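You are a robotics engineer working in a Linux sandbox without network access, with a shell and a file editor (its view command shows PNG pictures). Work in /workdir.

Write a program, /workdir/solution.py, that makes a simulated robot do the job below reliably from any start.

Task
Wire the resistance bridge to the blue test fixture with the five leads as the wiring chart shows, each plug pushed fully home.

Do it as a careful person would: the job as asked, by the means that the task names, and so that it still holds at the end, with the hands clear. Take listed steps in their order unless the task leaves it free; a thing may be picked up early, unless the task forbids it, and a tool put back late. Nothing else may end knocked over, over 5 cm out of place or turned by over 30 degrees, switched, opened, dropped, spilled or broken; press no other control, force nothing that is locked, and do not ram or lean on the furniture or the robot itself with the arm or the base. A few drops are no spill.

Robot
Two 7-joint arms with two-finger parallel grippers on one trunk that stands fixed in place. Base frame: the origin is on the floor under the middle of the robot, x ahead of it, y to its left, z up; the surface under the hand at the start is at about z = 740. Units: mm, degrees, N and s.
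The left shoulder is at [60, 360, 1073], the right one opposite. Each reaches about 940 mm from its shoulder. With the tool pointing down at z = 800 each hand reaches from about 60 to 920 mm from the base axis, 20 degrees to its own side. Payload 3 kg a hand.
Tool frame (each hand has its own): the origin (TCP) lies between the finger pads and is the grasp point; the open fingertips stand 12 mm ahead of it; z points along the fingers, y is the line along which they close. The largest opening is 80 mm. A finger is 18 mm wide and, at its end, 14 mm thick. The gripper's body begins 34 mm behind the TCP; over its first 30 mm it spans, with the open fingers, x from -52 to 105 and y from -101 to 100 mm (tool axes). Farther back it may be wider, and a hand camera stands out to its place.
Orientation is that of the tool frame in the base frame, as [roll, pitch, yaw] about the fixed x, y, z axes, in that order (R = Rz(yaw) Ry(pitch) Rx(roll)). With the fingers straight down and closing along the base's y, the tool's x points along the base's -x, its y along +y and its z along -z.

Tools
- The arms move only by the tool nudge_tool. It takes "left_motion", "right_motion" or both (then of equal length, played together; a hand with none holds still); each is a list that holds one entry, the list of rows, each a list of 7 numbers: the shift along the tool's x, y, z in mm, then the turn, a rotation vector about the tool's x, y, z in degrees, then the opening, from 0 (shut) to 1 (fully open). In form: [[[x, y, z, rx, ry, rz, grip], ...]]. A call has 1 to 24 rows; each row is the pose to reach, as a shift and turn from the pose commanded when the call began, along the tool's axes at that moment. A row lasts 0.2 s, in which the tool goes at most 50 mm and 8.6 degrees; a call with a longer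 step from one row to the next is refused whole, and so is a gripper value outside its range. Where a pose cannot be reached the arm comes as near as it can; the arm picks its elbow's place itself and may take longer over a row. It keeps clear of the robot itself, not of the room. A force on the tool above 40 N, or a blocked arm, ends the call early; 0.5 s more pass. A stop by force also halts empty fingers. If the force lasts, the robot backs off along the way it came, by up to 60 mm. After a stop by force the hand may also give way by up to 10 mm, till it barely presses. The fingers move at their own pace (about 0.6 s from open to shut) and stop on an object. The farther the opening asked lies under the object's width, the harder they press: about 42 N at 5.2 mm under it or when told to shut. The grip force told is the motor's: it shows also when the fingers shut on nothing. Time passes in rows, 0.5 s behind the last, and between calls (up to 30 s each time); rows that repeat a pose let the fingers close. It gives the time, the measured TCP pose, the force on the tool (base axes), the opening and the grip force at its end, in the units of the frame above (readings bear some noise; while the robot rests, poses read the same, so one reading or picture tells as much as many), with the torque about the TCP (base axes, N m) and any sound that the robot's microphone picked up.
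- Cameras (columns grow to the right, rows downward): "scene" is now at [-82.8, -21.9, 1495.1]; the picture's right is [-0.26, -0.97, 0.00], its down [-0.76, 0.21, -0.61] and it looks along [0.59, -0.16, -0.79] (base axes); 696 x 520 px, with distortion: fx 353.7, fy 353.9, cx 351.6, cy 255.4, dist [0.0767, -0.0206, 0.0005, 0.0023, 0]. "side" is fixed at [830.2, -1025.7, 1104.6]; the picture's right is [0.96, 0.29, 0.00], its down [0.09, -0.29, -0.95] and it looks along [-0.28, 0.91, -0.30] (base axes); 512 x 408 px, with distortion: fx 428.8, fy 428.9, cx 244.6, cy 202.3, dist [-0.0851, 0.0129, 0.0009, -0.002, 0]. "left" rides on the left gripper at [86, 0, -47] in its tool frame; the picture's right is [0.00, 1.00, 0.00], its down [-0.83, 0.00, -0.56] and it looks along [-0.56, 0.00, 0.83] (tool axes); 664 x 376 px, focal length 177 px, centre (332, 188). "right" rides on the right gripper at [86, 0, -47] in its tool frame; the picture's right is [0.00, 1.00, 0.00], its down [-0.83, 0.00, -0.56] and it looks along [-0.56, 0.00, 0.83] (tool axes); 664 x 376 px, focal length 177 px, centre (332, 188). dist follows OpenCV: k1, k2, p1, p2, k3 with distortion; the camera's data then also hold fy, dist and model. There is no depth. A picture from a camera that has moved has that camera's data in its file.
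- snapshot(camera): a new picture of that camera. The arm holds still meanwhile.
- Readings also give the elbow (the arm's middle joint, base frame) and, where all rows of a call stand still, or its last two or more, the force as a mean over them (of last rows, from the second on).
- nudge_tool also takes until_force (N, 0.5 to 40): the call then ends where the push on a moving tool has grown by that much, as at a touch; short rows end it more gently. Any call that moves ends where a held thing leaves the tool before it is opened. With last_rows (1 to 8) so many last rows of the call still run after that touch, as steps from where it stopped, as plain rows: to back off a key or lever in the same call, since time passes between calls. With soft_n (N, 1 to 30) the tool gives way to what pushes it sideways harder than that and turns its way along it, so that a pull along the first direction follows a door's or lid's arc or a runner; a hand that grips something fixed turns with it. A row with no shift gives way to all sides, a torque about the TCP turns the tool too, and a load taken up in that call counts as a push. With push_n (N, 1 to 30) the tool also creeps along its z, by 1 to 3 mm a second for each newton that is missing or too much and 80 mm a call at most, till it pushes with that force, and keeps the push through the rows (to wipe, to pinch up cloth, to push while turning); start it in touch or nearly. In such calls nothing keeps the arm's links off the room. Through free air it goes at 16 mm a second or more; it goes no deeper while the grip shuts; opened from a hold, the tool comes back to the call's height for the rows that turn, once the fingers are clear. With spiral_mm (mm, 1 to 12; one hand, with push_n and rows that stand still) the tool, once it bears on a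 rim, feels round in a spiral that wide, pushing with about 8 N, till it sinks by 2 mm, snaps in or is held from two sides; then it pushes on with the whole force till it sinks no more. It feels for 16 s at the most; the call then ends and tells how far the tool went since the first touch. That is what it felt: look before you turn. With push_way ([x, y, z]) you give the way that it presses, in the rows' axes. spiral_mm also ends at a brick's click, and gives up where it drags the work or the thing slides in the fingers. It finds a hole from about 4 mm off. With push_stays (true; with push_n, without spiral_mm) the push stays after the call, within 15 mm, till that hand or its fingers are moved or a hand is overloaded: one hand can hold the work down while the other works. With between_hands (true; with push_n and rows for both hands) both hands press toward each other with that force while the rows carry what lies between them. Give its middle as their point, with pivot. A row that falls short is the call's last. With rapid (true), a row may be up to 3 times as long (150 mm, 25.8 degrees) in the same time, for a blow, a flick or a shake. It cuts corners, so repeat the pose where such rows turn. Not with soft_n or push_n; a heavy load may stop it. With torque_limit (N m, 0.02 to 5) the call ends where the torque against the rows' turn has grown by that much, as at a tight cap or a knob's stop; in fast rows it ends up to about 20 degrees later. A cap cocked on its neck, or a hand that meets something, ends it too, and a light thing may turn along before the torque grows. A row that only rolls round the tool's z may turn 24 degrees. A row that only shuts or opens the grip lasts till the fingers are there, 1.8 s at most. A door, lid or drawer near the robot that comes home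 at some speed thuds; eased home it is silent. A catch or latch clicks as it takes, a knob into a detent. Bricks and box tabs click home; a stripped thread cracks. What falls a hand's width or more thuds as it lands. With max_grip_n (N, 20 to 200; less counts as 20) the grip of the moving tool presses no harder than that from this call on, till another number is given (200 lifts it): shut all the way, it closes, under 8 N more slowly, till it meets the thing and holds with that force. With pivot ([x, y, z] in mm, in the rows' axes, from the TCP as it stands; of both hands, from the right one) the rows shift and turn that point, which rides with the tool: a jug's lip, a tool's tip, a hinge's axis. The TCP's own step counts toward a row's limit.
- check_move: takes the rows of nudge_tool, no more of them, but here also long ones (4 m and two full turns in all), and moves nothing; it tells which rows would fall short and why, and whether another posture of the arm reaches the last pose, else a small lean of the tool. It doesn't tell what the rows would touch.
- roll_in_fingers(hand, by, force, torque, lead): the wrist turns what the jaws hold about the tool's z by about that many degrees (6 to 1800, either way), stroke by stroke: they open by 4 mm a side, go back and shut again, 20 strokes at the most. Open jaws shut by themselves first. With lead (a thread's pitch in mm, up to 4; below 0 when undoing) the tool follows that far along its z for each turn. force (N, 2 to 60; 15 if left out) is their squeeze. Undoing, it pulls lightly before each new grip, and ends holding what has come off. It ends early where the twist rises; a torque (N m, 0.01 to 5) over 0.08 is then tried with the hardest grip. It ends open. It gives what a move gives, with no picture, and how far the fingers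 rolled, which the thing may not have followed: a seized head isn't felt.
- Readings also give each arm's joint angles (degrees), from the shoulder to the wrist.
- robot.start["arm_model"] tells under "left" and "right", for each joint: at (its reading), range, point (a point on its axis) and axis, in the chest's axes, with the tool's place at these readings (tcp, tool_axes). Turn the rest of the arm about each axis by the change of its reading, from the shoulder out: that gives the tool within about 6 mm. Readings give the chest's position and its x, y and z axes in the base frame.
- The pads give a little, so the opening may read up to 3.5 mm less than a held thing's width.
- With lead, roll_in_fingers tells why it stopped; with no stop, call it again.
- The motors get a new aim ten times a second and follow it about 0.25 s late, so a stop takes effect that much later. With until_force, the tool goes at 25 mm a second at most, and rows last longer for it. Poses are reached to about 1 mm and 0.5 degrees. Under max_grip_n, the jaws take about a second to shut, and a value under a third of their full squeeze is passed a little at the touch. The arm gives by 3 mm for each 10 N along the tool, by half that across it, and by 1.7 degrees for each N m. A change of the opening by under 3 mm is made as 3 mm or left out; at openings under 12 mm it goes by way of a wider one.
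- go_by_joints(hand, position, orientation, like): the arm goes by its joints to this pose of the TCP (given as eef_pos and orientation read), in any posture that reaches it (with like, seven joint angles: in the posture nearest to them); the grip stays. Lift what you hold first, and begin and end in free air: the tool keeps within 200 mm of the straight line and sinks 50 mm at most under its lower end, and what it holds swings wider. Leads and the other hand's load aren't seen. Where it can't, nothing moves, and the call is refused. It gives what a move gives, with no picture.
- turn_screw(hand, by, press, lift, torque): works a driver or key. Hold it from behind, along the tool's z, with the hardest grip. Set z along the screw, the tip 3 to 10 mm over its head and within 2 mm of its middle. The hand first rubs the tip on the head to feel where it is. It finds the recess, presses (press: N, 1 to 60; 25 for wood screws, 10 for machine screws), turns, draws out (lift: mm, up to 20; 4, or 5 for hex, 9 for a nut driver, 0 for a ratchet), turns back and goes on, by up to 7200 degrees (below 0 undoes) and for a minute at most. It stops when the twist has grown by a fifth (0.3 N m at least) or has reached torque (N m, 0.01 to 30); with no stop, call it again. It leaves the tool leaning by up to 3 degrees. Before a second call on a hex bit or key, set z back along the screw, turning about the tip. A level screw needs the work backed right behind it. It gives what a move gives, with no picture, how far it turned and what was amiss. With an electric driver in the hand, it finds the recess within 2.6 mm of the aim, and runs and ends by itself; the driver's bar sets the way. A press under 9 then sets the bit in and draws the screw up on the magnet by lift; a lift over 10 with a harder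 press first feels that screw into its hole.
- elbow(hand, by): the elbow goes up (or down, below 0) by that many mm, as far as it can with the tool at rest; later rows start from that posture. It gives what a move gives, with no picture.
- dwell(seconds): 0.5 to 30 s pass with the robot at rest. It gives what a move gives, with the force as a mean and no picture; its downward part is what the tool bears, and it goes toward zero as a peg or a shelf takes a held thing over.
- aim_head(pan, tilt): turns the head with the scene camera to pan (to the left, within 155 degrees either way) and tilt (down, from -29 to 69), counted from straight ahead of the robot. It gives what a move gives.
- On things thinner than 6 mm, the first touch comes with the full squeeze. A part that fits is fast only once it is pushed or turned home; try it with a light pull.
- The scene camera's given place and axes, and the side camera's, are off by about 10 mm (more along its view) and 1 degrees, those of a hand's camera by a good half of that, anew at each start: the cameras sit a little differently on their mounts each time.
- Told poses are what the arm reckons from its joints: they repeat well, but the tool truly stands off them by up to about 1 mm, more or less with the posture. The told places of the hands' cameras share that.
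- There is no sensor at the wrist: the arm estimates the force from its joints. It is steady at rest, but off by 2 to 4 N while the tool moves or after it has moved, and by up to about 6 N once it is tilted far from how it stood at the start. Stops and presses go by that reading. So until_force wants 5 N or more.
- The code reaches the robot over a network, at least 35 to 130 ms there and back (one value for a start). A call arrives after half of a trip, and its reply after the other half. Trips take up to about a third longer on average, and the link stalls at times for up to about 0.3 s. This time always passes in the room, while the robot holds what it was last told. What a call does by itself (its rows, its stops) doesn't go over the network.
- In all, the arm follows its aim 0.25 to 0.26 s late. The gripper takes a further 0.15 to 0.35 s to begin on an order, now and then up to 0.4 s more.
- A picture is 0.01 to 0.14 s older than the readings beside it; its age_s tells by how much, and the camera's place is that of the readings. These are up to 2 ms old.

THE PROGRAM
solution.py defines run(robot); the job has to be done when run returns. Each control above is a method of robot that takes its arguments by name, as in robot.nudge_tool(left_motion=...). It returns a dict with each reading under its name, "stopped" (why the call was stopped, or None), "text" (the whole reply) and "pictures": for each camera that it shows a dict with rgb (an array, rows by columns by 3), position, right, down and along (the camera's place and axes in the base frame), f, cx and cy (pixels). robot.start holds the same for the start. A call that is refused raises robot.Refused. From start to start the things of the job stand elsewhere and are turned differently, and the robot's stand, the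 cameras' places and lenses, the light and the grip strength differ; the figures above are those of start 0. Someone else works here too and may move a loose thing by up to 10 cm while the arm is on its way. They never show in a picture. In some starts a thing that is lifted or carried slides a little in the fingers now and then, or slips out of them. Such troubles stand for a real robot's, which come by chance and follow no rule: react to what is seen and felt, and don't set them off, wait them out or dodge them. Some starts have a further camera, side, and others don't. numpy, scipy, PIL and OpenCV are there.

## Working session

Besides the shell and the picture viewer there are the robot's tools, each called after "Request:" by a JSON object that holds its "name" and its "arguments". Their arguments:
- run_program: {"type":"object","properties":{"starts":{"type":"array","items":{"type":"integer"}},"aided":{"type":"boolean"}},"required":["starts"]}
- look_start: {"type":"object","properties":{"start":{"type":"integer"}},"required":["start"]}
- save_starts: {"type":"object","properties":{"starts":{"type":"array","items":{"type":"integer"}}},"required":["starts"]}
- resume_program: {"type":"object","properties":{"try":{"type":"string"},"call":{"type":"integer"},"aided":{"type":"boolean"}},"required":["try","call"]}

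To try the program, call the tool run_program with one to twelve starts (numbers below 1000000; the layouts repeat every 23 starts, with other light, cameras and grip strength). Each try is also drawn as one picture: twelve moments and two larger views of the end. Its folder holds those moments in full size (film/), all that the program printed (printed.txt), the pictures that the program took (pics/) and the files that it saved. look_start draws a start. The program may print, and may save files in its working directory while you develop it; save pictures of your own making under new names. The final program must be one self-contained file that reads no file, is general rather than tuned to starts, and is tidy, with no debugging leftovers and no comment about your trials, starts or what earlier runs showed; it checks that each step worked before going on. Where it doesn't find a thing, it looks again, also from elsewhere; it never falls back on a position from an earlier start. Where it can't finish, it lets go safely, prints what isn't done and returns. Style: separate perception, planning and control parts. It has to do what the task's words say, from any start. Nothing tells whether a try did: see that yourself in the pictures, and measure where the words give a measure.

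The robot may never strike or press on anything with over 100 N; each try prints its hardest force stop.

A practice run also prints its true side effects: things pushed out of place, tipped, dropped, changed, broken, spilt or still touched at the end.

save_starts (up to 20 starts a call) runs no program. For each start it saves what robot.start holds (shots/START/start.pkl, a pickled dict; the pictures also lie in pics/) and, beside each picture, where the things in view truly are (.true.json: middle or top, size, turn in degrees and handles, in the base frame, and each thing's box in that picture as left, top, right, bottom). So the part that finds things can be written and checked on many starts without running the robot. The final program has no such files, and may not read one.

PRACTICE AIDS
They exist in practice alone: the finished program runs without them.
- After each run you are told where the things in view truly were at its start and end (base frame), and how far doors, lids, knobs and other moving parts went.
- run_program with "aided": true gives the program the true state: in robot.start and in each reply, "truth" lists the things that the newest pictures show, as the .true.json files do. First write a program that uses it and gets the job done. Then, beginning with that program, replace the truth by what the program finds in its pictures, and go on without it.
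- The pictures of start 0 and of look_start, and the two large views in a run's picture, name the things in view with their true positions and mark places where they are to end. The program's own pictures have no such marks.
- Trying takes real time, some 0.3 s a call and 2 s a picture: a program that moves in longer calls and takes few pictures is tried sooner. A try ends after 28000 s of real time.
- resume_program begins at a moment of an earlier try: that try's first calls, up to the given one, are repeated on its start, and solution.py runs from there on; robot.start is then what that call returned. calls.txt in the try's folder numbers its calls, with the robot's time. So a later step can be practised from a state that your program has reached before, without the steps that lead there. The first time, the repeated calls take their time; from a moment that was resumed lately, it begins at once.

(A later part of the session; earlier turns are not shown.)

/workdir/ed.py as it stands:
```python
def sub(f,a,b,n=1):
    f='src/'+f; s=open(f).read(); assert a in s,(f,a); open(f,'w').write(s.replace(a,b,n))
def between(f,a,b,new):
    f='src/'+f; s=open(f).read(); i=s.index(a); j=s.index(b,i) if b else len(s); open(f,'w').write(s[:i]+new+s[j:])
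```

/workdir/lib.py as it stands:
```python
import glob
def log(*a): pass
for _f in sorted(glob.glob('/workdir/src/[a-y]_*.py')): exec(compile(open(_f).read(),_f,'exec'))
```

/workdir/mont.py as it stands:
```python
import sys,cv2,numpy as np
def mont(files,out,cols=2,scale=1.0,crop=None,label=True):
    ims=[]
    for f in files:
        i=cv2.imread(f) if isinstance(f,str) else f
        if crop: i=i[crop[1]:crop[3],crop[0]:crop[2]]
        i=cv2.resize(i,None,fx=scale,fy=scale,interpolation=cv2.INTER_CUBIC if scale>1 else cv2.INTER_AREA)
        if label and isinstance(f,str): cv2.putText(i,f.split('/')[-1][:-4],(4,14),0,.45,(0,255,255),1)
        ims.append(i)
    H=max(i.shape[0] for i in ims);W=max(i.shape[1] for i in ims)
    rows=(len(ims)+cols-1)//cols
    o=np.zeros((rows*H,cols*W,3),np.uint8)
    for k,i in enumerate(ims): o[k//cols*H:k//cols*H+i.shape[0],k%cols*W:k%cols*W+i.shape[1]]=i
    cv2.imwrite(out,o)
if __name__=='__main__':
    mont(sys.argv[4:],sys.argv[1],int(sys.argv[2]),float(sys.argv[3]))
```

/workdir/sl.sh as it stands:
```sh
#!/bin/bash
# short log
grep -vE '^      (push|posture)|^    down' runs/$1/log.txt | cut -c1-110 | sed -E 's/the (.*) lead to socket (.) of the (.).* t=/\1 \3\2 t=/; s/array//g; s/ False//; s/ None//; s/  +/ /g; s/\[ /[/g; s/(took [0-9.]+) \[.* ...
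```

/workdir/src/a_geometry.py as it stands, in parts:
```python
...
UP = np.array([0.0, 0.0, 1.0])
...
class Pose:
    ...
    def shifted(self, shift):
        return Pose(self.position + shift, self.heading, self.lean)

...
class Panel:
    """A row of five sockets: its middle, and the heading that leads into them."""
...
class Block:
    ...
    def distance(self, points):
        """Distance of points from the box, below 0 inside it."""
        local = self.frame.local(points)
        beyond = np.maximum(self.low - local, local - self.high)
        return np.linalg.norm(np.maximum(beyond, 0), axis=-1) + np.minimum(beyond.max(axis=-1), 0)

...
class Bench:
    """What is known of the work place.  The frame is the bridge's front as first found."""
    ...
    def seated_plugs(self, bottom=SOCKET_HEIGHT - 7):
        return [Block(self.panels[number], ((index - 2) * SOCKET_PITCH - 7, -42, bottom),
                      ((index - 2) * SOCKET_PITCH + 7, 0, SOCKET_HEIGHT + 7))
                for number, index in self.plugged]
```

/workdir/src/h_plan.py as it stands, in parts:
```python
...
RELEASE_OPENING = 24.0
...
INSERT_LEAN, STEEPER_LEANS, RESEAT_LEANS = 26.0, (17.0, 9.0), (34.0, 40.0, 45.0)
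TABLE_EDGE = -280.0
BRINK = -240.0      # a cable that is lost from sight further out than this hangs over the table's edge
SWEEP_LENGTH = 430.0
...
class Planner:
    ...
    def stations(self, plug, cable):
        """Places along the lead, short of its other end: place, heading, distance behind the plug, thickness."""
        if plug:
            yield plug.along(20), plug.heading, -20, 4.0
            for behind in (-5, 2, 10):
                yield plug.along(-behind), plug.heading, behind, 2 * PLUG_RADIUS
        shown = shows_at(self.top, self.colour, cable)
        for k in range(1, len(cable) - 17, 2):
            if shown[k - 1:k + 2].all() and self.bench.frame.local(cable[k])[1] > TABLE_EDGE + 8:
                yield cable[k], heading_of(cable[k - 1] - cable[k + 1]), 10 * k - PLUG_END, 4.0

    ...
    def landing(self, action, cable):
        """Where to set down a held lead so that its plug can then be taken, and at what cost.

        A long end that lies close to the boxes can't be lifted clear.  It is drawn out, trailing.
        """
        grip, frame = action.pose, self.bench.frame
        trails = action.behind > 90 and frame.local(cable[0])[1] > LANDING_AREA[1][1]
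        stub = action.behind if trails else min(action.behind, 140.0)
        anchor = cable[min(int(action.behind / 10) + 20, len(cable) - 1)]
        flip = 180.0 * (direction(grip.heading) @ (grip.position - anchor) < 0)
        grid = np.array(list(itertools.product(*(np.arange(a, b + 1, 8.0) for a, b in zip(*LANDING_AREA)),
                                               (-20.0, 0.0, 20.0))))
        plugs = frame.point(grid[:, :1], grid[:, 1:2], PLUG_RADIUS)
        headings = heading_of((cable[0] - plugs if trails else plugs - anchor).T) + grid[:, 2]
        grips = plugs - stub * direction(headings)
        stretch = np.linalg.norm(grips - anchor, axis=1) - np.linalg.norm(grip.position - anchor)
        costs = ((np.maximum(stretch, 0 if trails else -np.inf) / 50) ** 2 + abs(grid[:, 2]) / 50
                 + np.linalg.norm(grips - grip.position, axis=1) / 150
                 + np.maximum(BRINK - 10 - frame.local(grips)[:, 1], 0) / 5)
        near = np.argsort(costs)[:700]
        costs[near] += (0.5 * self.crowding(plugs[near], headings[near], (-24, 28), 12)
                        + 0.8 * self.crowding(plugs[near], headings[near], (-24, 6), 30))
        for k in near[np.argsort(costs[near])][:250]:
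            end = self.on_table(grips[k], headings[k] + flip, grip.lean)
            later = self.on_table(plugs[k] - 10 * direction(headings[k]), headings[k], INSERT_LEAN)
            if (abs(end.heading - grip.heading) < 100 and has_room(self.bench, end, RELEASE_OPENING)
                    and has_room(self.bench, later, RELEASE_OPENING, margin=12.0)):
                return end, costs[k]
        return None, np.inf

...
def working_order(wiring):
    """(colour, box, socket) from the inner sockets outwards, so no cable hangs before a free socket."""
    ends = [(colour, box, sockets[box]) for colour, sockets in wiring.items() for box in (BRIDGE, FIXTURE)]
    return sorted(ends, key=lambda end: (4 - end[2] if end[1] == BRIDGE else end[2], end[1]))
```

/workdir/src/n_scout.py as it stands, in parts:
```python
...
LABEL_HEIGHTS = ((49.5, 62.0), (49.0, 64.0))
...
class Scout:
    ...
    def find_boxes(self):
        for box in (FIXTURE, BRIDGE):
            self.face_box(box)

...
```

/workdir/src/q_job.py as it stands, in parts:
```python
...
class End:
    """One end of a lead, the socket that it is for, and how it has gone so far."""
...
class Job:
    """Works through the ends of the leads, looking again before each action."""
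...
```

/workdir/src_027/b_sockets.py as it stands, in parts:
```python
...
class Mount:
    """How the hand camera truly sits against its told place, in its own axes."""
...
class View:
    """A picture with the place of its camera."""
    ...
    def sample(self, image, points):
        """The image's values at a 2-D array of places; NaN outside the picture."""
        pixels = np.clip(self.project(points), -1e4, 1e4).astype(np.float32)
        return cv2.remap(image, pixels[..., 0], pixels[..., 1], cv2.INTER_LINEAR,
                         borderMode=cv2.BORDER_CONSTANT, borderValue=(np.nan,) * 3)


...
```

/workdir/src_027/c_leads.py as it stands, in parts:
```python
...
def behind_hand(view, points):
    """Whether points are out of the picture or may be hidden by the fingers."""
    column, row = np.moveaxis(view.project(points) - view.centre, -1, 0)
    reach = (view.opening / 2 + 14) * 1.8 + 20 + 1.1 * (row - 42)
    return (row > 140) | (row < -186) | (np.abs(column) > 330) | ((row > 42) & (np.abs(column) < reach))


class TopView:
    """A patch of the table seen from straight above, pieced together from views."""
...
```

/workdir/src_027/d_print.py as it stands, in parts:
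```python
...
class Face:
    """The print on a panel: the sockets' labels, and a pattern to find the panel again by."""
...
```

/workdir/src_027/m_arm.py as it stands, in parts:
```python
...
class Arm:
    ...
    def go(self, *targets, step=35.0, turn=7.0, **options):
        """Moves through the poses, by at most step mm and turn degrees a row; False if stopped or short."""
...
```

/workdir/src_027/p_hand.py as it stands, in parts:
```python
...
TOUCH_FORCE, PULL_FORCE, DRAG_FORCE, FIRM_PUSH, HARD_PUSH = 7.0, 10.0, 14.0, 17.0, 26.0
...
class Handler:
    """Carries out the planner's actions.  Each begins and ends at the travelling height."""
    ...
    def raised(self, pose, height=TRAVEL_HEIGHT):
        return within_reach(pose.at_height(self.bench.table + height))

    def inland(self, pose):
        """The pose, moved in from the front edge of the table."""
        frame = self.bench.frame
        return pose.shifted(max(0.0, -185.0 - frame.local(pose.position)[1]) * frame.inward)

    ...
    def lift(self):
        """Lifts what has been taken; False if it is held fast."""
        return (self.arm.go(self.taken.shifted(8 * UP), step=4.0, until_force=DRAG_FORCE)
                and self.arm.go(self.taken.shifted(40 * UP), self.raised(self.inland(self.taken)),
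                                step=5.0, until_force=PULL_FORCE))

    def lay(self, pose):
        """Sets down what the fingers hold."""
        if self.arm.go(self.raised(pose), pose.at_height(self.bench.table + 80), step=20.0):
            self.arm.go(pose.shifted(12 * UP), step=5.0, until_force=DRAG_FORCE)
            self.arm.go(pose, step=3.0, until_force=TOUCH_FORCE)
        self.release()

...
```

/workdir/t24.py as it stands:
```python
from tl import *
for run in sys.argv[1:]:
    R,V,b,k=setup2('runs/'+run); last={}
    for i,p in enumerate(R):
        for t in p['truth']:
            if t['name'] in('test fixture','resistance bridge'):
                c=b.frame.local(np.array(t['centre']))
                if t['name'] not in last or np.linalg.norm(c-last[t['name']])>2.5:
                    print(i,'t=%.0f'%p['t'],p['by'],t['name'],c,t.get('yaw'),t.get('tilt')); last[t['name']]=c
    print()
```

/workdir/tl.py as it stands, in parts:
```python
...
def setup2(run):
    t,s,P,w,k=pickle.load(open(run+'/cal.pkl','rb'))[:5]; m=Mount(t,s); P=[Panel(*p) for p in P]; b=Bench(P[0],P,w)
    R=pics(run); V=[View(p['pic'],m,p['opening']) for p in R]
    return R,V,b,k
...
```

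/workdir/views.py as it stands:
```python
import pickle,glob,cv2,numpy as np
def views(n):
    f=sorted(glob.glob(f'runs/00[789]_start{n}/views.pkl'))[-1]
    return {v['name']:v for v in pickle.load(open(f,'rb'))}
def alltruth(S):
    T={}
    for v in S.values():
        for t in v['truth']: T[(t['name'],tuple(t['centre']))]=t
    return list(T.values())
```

```bash
cd /workdir && cat > /tmp/p1.py <<'EOF'
from ed import *
sub('h_plan.py','''TABLE_EDGE = -280.0
BRINK = -240.0      # a cable that is lost from sight further out than this hangs over the table's edge''','''TABLE_EDGE = -265.0
BRINK = TABLE_EDGE + 25.0       # a cable that is lost from sight further out than this hangs over the edge''')
sub('h_plan.py','> TABLE_EDGE + 8:','> TABLE_EDGE:')
sub('h_plan.py','np.maximum(BRINK - 10 - frame','np.maximum(BRINK - frame')
EOF
PYTHONPATH=. python /tmp/p1.py
cp t52.pkl t52_201.pkl
cat > res2.py <<'EOF'
def resume2(run,pk,missing,panels=None):
    def prepare(self):
        import json
        t,s,P,w,k,names,starts=pickle.load(open('/workdir/'+pk,'rb')); sc=self.scout; sc.mount=Mount(t,s); P=[Panel(*p) for p in P]
        def load(n):
            j=json.load(open(f'/workdir/runs/{run}/pics/{n}_right.json')); j['rgb']=cv2.imread(f'/workdir/runs/{run}/pics/{n}_right.png')[...,::-1]; return View(j,sc.mount,24.)
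        sc.faces=[Face(load(names[k+4+i]),P[i],LABEL_HEIGHTS[i]) for i in (0,1)]
        self.ends=[End(*e) for e in working_order(dict(red=(0,1),yellow=(1,0),green=(2,4),blue=(3,2),black=(4,3)))]
        sc.bench=self.bench=Bench(P[0],list(P),w,{(e.box,e.index):e.colour for e in self.ends if (e.box,e.index) not in missing})
        for n,p in (panels or {}).items(): self.bench.panels[n]=p
        self.handler=Handler(self.arm,sc); self.arm.opening=RELEASE_OPENING; self.stepped={0}
        pickle.dump((t,s,[(p.middle,p.heading) for p in P],w,0),open('cal.pkl','wb'))
        sc.find_boxes()
    Job.prepare=prepare
EOF
python - <<'EOF'
import pickle
names=pickle.load(open('/workdir/t52.pkl','rb'))[5]
S=[l.split()[0] for l in open('/workdir/runs/027_start201/calls.txt') if 'snapshot' in l]
print(len(names),len(S),[(n,S[names.index(n)]) for n in ('431','480','536','773','807')])
EOF
echo "resume2('027_start201','t52_201.pkl',[(1,4)],{0:Panel(np.array([598,10,780.3])+12.5*direction(39.5),39.5)})" > e13.py; ./mk.sh dbg2.py res2.py e13.py
```

```text
266 266 [('431', '383'), ('480', '430'), ('536', '484'), ('773', '714'), ('807', '747')]
```

Request:
{"name": "resume_program", "arguments": {"try": "027_start201", "call": 747, "aided": true}}

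```text
start 201: the program ran to its end; ended at 1586 s after 269 calls; force stops 0; side effects: none; picture: runs/028_start201/film.png
truly, at the start (base frame, mm): blue test lead middle [590.0, -299.0, 744.0]; blue banana plug middle [402.0, -142.0, 746.0], turned 29.0 degrees; blue banana plug middle [799.0, -436.0, 746.0], turned 43.0 degrees; red test lead middle [556.0, -251.0, 742.0]; red banana plug middle [379.0, -65.0, 746.0], turned 41.0 degrees; red banana plug middle [726.0, -442.0, 746.0], turned 43.0 degrees; black test lead middle [563.0, -191.0, 742.0]; black banana plug middle [381.0, -9.0, 746.0], turned 45.0 degrees; black banana plug middle [745.0, -371.0, 746.0], turned 46.0 degrees; yellow test lead middle [582.0, -147.0, 742.0]; yellow banana plug middle [391.0, 25.0, 746.0], turned 48.0 degrees; yellow banana plug middle [772.0, -318.0, 746.0], turned 48.0 degrees; green test lead middle [662.0, -71.0, 742.0]; green banana plug middle [509.0, 135.0, 747.0], turned 37.0 degrees; green banana plug middle [814.0, -277.0, 746.0], turned 37.0 degrees; resistance bridge middle [643.0, 47.0, 792.0], turned -45.0 degrees
truly, at the end (base frame, mm): blue test lead middle [599.0, -193.0, 756.0]; blue banana plug middle [624.0, -22.0, 780.0], turned -51.0 degrees; blue banana plug middle [764.0, -200.0, 780.0], turned 136.0 degrees; red test lead middle [555.0, -120.0, 759.0]; red banana plug middle [545.0, 75.0, 780.0], turned -50.0 degrees; red banana plug middle [733.0, -172.0, 780.0], turned 136.0 degrees; black test lead middle [622.0, -214.0, 756.0]; black banana plug middle [651.0, -54.0, 780.0], turned -51.0 degrees; black banana plug middle [794.0, -230.0, 780.0], turned 136.0 degrees; yellow test lead middle [564.0,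 -138.0, 754.0]; yellow banana plug middle [572.0, 43.0, 780.0], turned -51.0 degrees; yellow banana plug middle [704.0, -142.0, 780.0], turned 136.0 degrees; green test lead middle [664.0, -184.0, 762.0]; green banana plug middle [598.0, 10.0, 780.0], turned -50.0 degrees; green banana plug middle [824.0, -259.0, 780.0], turned 135.0 degrees; test fixture middle [825.0, -138.0, 785.0], turned -44.0 degrees
Setback with the green lead to socket 5 of the fixture: the way down is blocked
Setback with the green lead to socket 5 of the fixture: there is no way to take it just now
Setback with the green lead to socket 5 of the fixture: the lead is caught, or has slipped
Setback with the green lead to socket 5 of the fixture: the fingers shut on nothing
Setback with the green lead to socket 5 of the fixture: the lead is caught
```

```bash
cd /workdir; ./sl.sh 028_start201 | cut -c1-420; grep '^#p' runs/028_start201/log.txt | cut -d' ' -f1 | tr '\n' ' '; cat > t56.py <<'EOF'
from tl import *
run=sys.argv[1]; R,V,b,k=setup2('runs/'+run)
idx=[int(l.split()[0][2:])-4 for l in open('runs/'+run+'/log.txt') if l.startswith('#p')]
if len(sys.argv)>2: idx=[idx[int(a)] for a in sys.argv[2:]]
ims=[]
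for i in idx:
    top=TopView(V[i:i+4],b,(-200,-290),(440,70),1.25)
    rgb=np.zeros(top.places.shape,np.float32); near=np.full(top.seen.shape,np.inf)
    for v in V[i:i+4]:
        d=np.where(behind_hand(v,top.places),np.inf,np.linalg.norm(top.places-v.position,axis=-1))
        rgb=np.where((d<near)[...,None],np.nan_to_num(v.sample(v.rgb,top.places)),rgb); near=np.minimum(near,d)
    im=rgb[::-1,:,::-1].astype(np.uint8).copy(); cv2.putText(im,str(i+4),(5,280),0,.6,(255,255,255),1); ims.append(im)
while len(ims)%3: ims.append(0*ims[0])
cv2.imwrite('v/a.png',np.vstack([np.hstack(ims[i:i+3]) for i in range(0,len(ims),3)]))
EOF
python t56.py 028_start201
```

```text
 follow 1 0.83 [2.2 -3. ] 1.8|follow 0 0.86 [0.6 0.4] 0.0
#p6 c13 green f5 t=1195|plug [165.9, -20. ], 51, '0.80'|shift 7.9 beh 38 hd -121 lean -25 [170.9 -58.2] [-79.9, -123.4], -60|MISHAP the way down is blocked|hangs 4|follow 1 0.85 [0. -0.] 0.0|follow 0 0.86 [0.6 0. ] 0.0
#p17 c43 green f5 t=1245|plug unseen|MISHAP there is no way to take it just now|hangs 0|follow 1 0.84 [0.1 0.4] -0.3|follow 0 0.85 [0.7 0. ] -0.3
#p28 c68 green f5 t=1276|plug unseen|shift 11.2 beh 58 hd 137 lean 0 [149.2 -171.1] [142.3, -187.2], 94|took 4.0 z6.1|shift stopped stopped in row 4 right hand: the force on the tool changed by as much as was asked; the co|MISHAP the lead is caught, or has slipped|hangs 2|follow 1 0.84 [0.2 -0.4] 0.0|follow 0 0.86 [0.7 0. ] 0.0
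#p39 c105 green f5 t=1336|plug [183.8, -31.5], 42, '0.71'|measure 0.71 -> 0.64 dip 12.8 lift 3.7|shift 6.3 beh 98 hd 48 lean 0 [191.1 -129.5] [44.3, -164.3], -8|took 0.0 z3.8|MISHAP the fingers shut on nothing|hangs 0|follow 1 0.83 [0.2 -0.4] 0.0|follow 0 0.87 [0.5 0. ] 0.0
#p50 c137 green f5 t=1381|plug [182.2, -33.5], 43, '0.73'|measure 0.73 -> 0.62 dip 10.1 lift -1.0|insert 4.4 beh 13 hd 48 lean 14 [182.2 -46.1]|took 11.8 z0.2|MISHAP the lead is caught|hangs 9|follow 1 0.83 [-4.4 -9.9] -0.3|follow 0 0.86 [0.8 -0. ] 0.0
#p61 c176 green f5 t=1436|plug [190.9, -40. ], 52, '0.53'|shift 6.7 beh 38 hd 44 lean 0 [194.6 -78.3] [229., -179.], -54|took 2.4 z7.5|hangs 0
#p68 c208 green f5 t=1493|plug [293.9, -188.1], -77, '0.90'|measure 0.90 -> 0.89 dip -1.2 lift 0.7|insert 0.0 hd -77 lean 26 [285.5 -182.6]|took 11.6 z0.2|follow 1 0.82 [0.4 0. ] 0.0|enter 0.0 [-0.8 12.8 -0.8]|hangs 705|SHORT row 3 row 3: joint 1 at its end 1 is at the shoulder; short by 1.0 mm and 4.0 degrees [-163.4|hangs 0|follow 1 0.80 [0. 0.] 0.3|lengths [30.5 32. 31. 31.5 29.5]|inspect 1 ['yellow', 'red', 'blue
#p6 #p17 #p28 #p39 #p50 #p61 #p68 
```

View /workdir/v/a.png

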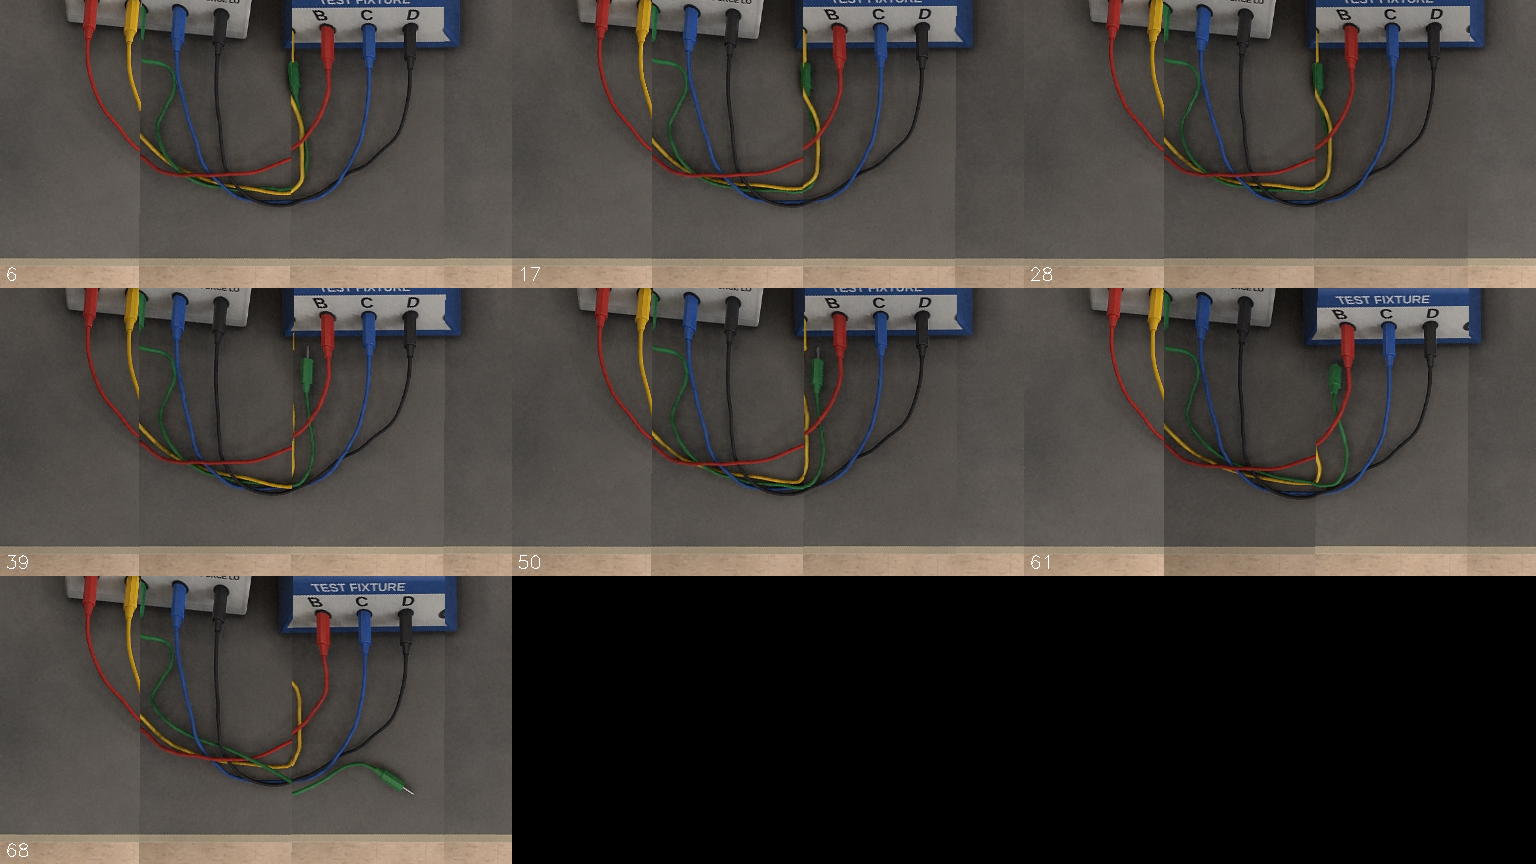

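```bash
cd /workdir && cat > /tmp/p1.py <<'EOF'
from ed import *
between('p_hand.py','    def lift(self):','    def lay(self','''    def lift(self):
        """Lifts what has been taken, first drawing it out from under seated plugs; False if it is held fast."""
        under = any(plug.distance(self.taken.position) < 25 for plug in self.bench.seated_plugs(bottom=0))
        free = self.taken.shifted(-35.0 * under * self.bench.frame.inward)
        return (self.arm.go(self.taken.shifted(8 * UP), free.shifted(8 * UP), step=4.0, until_force=DRAG_FORCE)
                and self.arm.go(free.shifted(40 * UP), self.raised(self.inland(free)),
                                step=5.0, until_force=PULL_FORCE))

''')
EOF
PYTHONPATH=. python /tmp/p1.py
echo "resume2('027_start201','t52_201.pkl',[(1,4),(1,3),(0,0)],{0:Panel(np.array([598,10,780.3])+12.5*direction(39.5),39.5)})" > e13.py; ./mk.sh dbg2.py res2.py e13.py
```

```text
(no output)
```

Request:
{"name": "resume_program", "arguments": {"try": "027_start201", "call": 484, "aided": true}}

```text
start 201: the program ran to its end; ended at 1251 s after 308 calls; force stops 0; side effects: none; picture: runs/029_start201/film.png
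truly, at the start (base frame, mm): blue test lead middle [590.0, -299.0, 744.0]; blue banana plug middle [402.0, -142.0, 746.0], turned 29.0 degrees; blue banana plug middle [799.0, -436.0, 746.0], turned 43.0 degrees; red test lead middle [556.0, -251.0, 742.0]; red banana plug middle [379.0, -65.0, 746.0], turned 41.0 degrees; red banana plug middle [726.0, -442.0, 746.0], turned 43.0 degrees; black test lead middle [563.0, -191.0, 742.0]; black banana plug middle [381.0, -9.0, 746.0], turned 45.0 degrees; black banana plug middle [745.0, -371.0, 746.0], turned 46.0 degrees; yellow test lead middle [582.0, -147.0, 742.0]; yellow banana plug middle [391.0, 25.0, 746.0], turned 48.0 degrees; yellow banana plug middle [772.0, -318.0, 746.0], turned 48.0 degrees; green test lead middle [662.0, -71.0, 742.0]; green banana plug middle [509.0, 135.0, 747.0], turned 37.0 degrees; green banana plug middle [814.0, -277.0, 746.0], turned 37.0 degrees; resistance bridge middle [643.0, 47.0, 792.0], turned -45.0 degrees
truly, at the end (base frame, mm): blue test lead middle [589.0, -180.0, 754.0]; blue banana plug middle [597.0, -22.0, 780.0], turned -57.0 degrees; blue banana plug middle [774.0, -192.0, 780.0], turned 134.0 degrees; red test lead middle [562.0, -113.0, 762.0]; red banana plug middle [529.0, 84.0, 780.0], turned -57.0 degrees; red banana plug middle [744.0, -162.0, 780.0], turned 134.0 degrees; black test lead middle [626.0, -186.0, 772.0]; black banana plug middle [620.0, -57.0, 780.0], turned -58.0 degrees; black banana plug middle [803.0, -222.0, 780.0], turned 134.0 degrees; yellow test lead middle [544.0, -120.0, 753.0]; yellow banana plug middle [553.0, 50.0, 780.0], turned -57.0 degrees; yellow banana plug middle [715.0, -132.0, 780.0], turned 134.0 degrees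; green test lead middle [655.0, -172.0, 764.0]; green banana plug middle [575.0, 14.0, 780.0], turned -57.0 degrees; green banana plug middle [832.0, -253.0, 780.0], turned 134.0 degrees; resistance bridge middle [649.0, 61.0, 792.0], turned -57.0 degrees
Setback with the green lead to socket 5 of the fixture: the fingers shut on nothing
Setback with the green lead to socket 5 of the fixture: a finger stands on another lead
Setback with the green lead to socket 5 of the fixture: the lead is caught, or has slipped
```

```bash
cd /workdir; ./sl.sh 029_start201 | cut -c1-420; python t56.py 029_start201; python t24.py 029_start201
```

```text
 follow 1 0.84 [-0.6 0. ] 0.3|follow 0 0.87 [3. -3.8] 1.5|rescue before the black lead to socket 4 of the fixture
#p6 c14 green f5 t=783|plug|shift 6.9 beh 98 hd 6 lean 20 [204. -70.6] [64.8, -169.8], -3|took 2.0 z0.1|hangs 3
#p15 c49 black f4 t=846|plug [309.2, -150.9], -3, '0.76'|measure 0.76 -> 0.75 dip -5.2 lift -0.1|insert 0.0 hd -3 lean 26 [302.1 -157.2]|took 11.8 z0.3|follow 1 0.86 [-0.4 0.4] 0.3|enter 0.0 [-1.4 8. -0.1]|hangs 2
#p24 c99 red b1 t=918|plug [-38.7, -191.4], 96, '0.89'|measure 0.89 -> 0.87 dip -0.5 lift 0.9|insert 0.0 hd 96 lean 26 [-30.7 -197.4]|took 11.6 z0.2|follow 0 0.86 [-0.1 0.9] 0.3|enter 0.0 [-0.6 6.7 -0.6]|rock 2.5:13.7|rock -2.5:16.6|rock 5.0:17.6|rock -5.0:20.|hangs 185|hangs 0
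#p35 c163 green f5 t=1014|plug [80.6, -102.1], 39, '0.78'|shift 5.8 beh 118 hd 102 lean 0 [104. -209.5] [105.4, -213. ], 133|took 0.0 z4.3|MISHAP the fingers shut on nothing|hangs 815|hangs 0|follow 1 0.84 [-0. -0.4] 0.3|follow 0 0.85 [-0.9 2.6] -0.9
#p46 c195 green f5 t=1069|plug [69.8, -91.4], 63, '0.64'|shift 7.7 beh -20 hd 63 lean 0 [63.6 -72.4] [31.2, -220.1], 144|MISHAP a finger stands on another lead|hangs 1
#p53 c215 green f5 t=1098|plug [72.1, -92.5], 62, '0.50'|shift 7.1 beh -5 hd 62 lean 0 [70.6 -87.7] [46. , -217.6], 142|took 11.6 z4.3|shift stopped stopped in row 3 right hand: the force on the tool changed by as much as was asked; the co|MISHAP the lead is caught, or has slipped|hangs 94|hangs 4|follow 1 0.85 [-0.2 0.4] 0.3|follow 0 0.85 [-18.4 -10.8] -8.6|follow 0 0.86 [-0.1 -0.4] 0.3
#p65 c257 green f5 t=1179|plug [81.2, -96. ], 142, '0.85'|measure 0.85 -> 0.86 dip 4.7 lift 1.8|insert 1.1 hd 122 lean 19 [92.1 -94.6]|took 12.0 z-0.1|follow 1 0.83 [-0.1 -0.4] 0.0|enter 0.0 [-0.2 8.5 -0.2]|hangs 0|follow 1 0.82 [-0.2 0. ] 0.6|lengths [31. 29.5 31.5 30.5 31. ]|inspect 1 ['yellow', 'red', 'blue', 'black', 'green']|follow 0 0.86 [0.4 -0.4] 0.0|lengths [31.5 30.5 29.5 30. 31. ]|inspect 0 ['red', 'yellow
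0 t=769 ['look', 'face_box'] test fixture [261.3  86.   45.1] -46.0 0
1 t=772 ['look', 'face_box'] resistance bridge [ -0.3 100.1  52.1] -49.0 0
54 t=1131 ['shed', 'release'] resistance bridge [-7.4 88.8 52.1] -57.0 0
```

View /workdir/v/a.png

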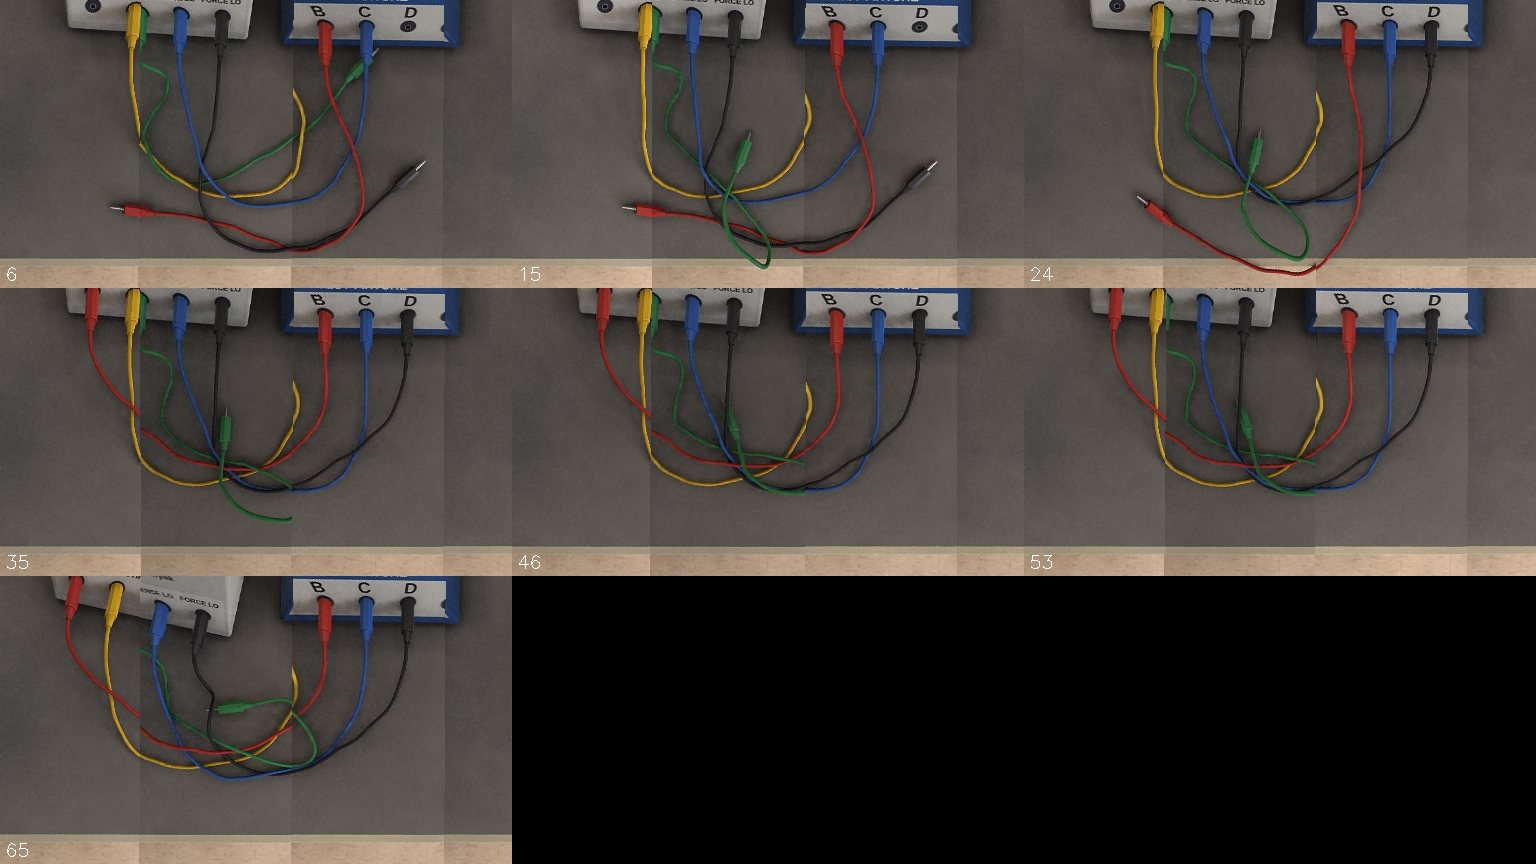

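```bash
cd /workdir && python final.py && python -c "import solution" && wc -l solution.py && diff <(cat final_027.py) solution.py
```

```text
1888 lines
1888 solution.py
913c913,914
< BRINK = -240.0      # a cable that is lost from sight further out than this hangs over the table's edge
---
> TABLE_EDGE = -265.0
> BRINK = TABLE_EDGE + 25.0       # a cable that is lost from sight further out than this hangs over the edge
1026c1027
<             if shown[k - 1:k + 2].all():
---
>             if shown[k - 1:k + 2].all() and self.bench.frame.local(cable[k])[1] > TABLE_EDGE:
1044,1045c1045,1051
<         """Where to set down a held lead so that its plug can then be taken, and at what cost."""
<         grip, stub = action.pose, min(action.behind, 140.0)
---
>         """Where to set down a held lead so that its plug can then be taken, and at what cost.
> 
>         A long end that lies close to the boxes can't be lifted clear.  It is drawn out, trailing.
>         """
>         grip, frame = action.pose, self.bench.frame
>         trails = action.behind > 90 and frame.local(cable[0])[1] > LANDING_AREA[1][1]
>         stub = action.behind if trails else min(action.behind, 140.0)
1050,1051c1056,1057
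<         plugs = self.bench.frame.point(grid[:, :1], grid[:, 1:2], PLUG_RADIUS)
<         headings = heading_of((plugs - anchor).T) + grid[:, 2]
---
>         plugs = frame.point(grid[:, :1], grid[:, 1:2], PLUG_RADIUS)
>         headings = heading_of((cable[0] - plugs if trails else plugs - anchor).T) + grid[:, 2]
1054c1060,1062
<         costs = ((stretch / 50) ** 2 + np.linalg.norm(grips - grip.position, axis=1) / 150 + abs(grid[:, 2]) / 50)
---
>         costs = ((np.maximum(stretch, 0 if trails else -np.inf) / 50) ** 2 + abs(grid[:, 2]) / 50
>                  + np.linalg.norm(grips - grip.position, axis=1) / 150
>                  + np.maximum(BRINK - frame.local(grips)[:, 1], 0) / 5)
1384,1388c1392,1401
<         """The table around a place, and the plug of this colour that lies there, if any."""
<         for _ in range(2):
<             top = self.around(self.look_down(*self.bench.frame.local(place)[:2]), place, 125)
<             plug = next((plug for plug in find_plugs(top, colour, 1) if plug.score > PLAIN_PLUG[colour]), None)
<             if plug is None or np.linalg.norm((plug.middle - place)[:2]) < 50:
---
>         """The table around a place, and the plug of this colour there, if any; from aside if it is hidden."""
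>         for aside in (0, 85, -70):
>             for _ in range(2):
>                 right, inward, _ = self.bench.frame.local(place)
>                 top = self.around(self.look_down(right + aside, inward), place, 125)
>                 plug = next((plug for plug in find_plugs(top, colour, 1) if plug.score > PLAIN_PLUG[colour]), None)
>                 if plug is None or np.linalg.norm((plug.middle - place)[:2]) < 50:
>                     break
>                 place = plug.middle
>             if plug:
1390d1402
<             place = plug.middle
1498,1500c1510,1514
<         """Lifts what has been taken; False if it is held fast."""
<         return (self.arm.go(self.taken.shifted(8 * UP), step=4.0, until_force=DRAG_FORCE)
<                 and self.arm.go(self.taken.shifted(40 * UP), self.raised(self.inland(self.taken)),
---
>         """Lifts what has been taken, first drawing it out from under seated plugs; False if it is held fast."""
>         under = any(plug.distance(self.taken.position) < 25 for plug in self.bench.seated_plugs(bottom=0))
>         free = self.taken.shifted(-35.0 * under * self.bench.frame.inward)
>         return (self.arm.go(self.taken.shifted(8 * UP), free.shifted(8 * UP), step=4.0, until_force=DRAG_FORCE)
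>                 and self.arm.go(free.shifted(40 * UP), self.raised(self.inland(free)),
1759c1773,1775
<         near, plug = self.scout.close_up(end.colour, end.plug.middle) if end.plug else (None, None)
---
>         cable, near, plug = self.cable_of(end, end.plug), None, None
>         if end.plug or (cable is not None and self.bench.frame.local(cable[0])[1] > BRINK):
>             near, plug = self.scout.close_up(end.colour, end.plug.middle if end.plug else cable[0])
```

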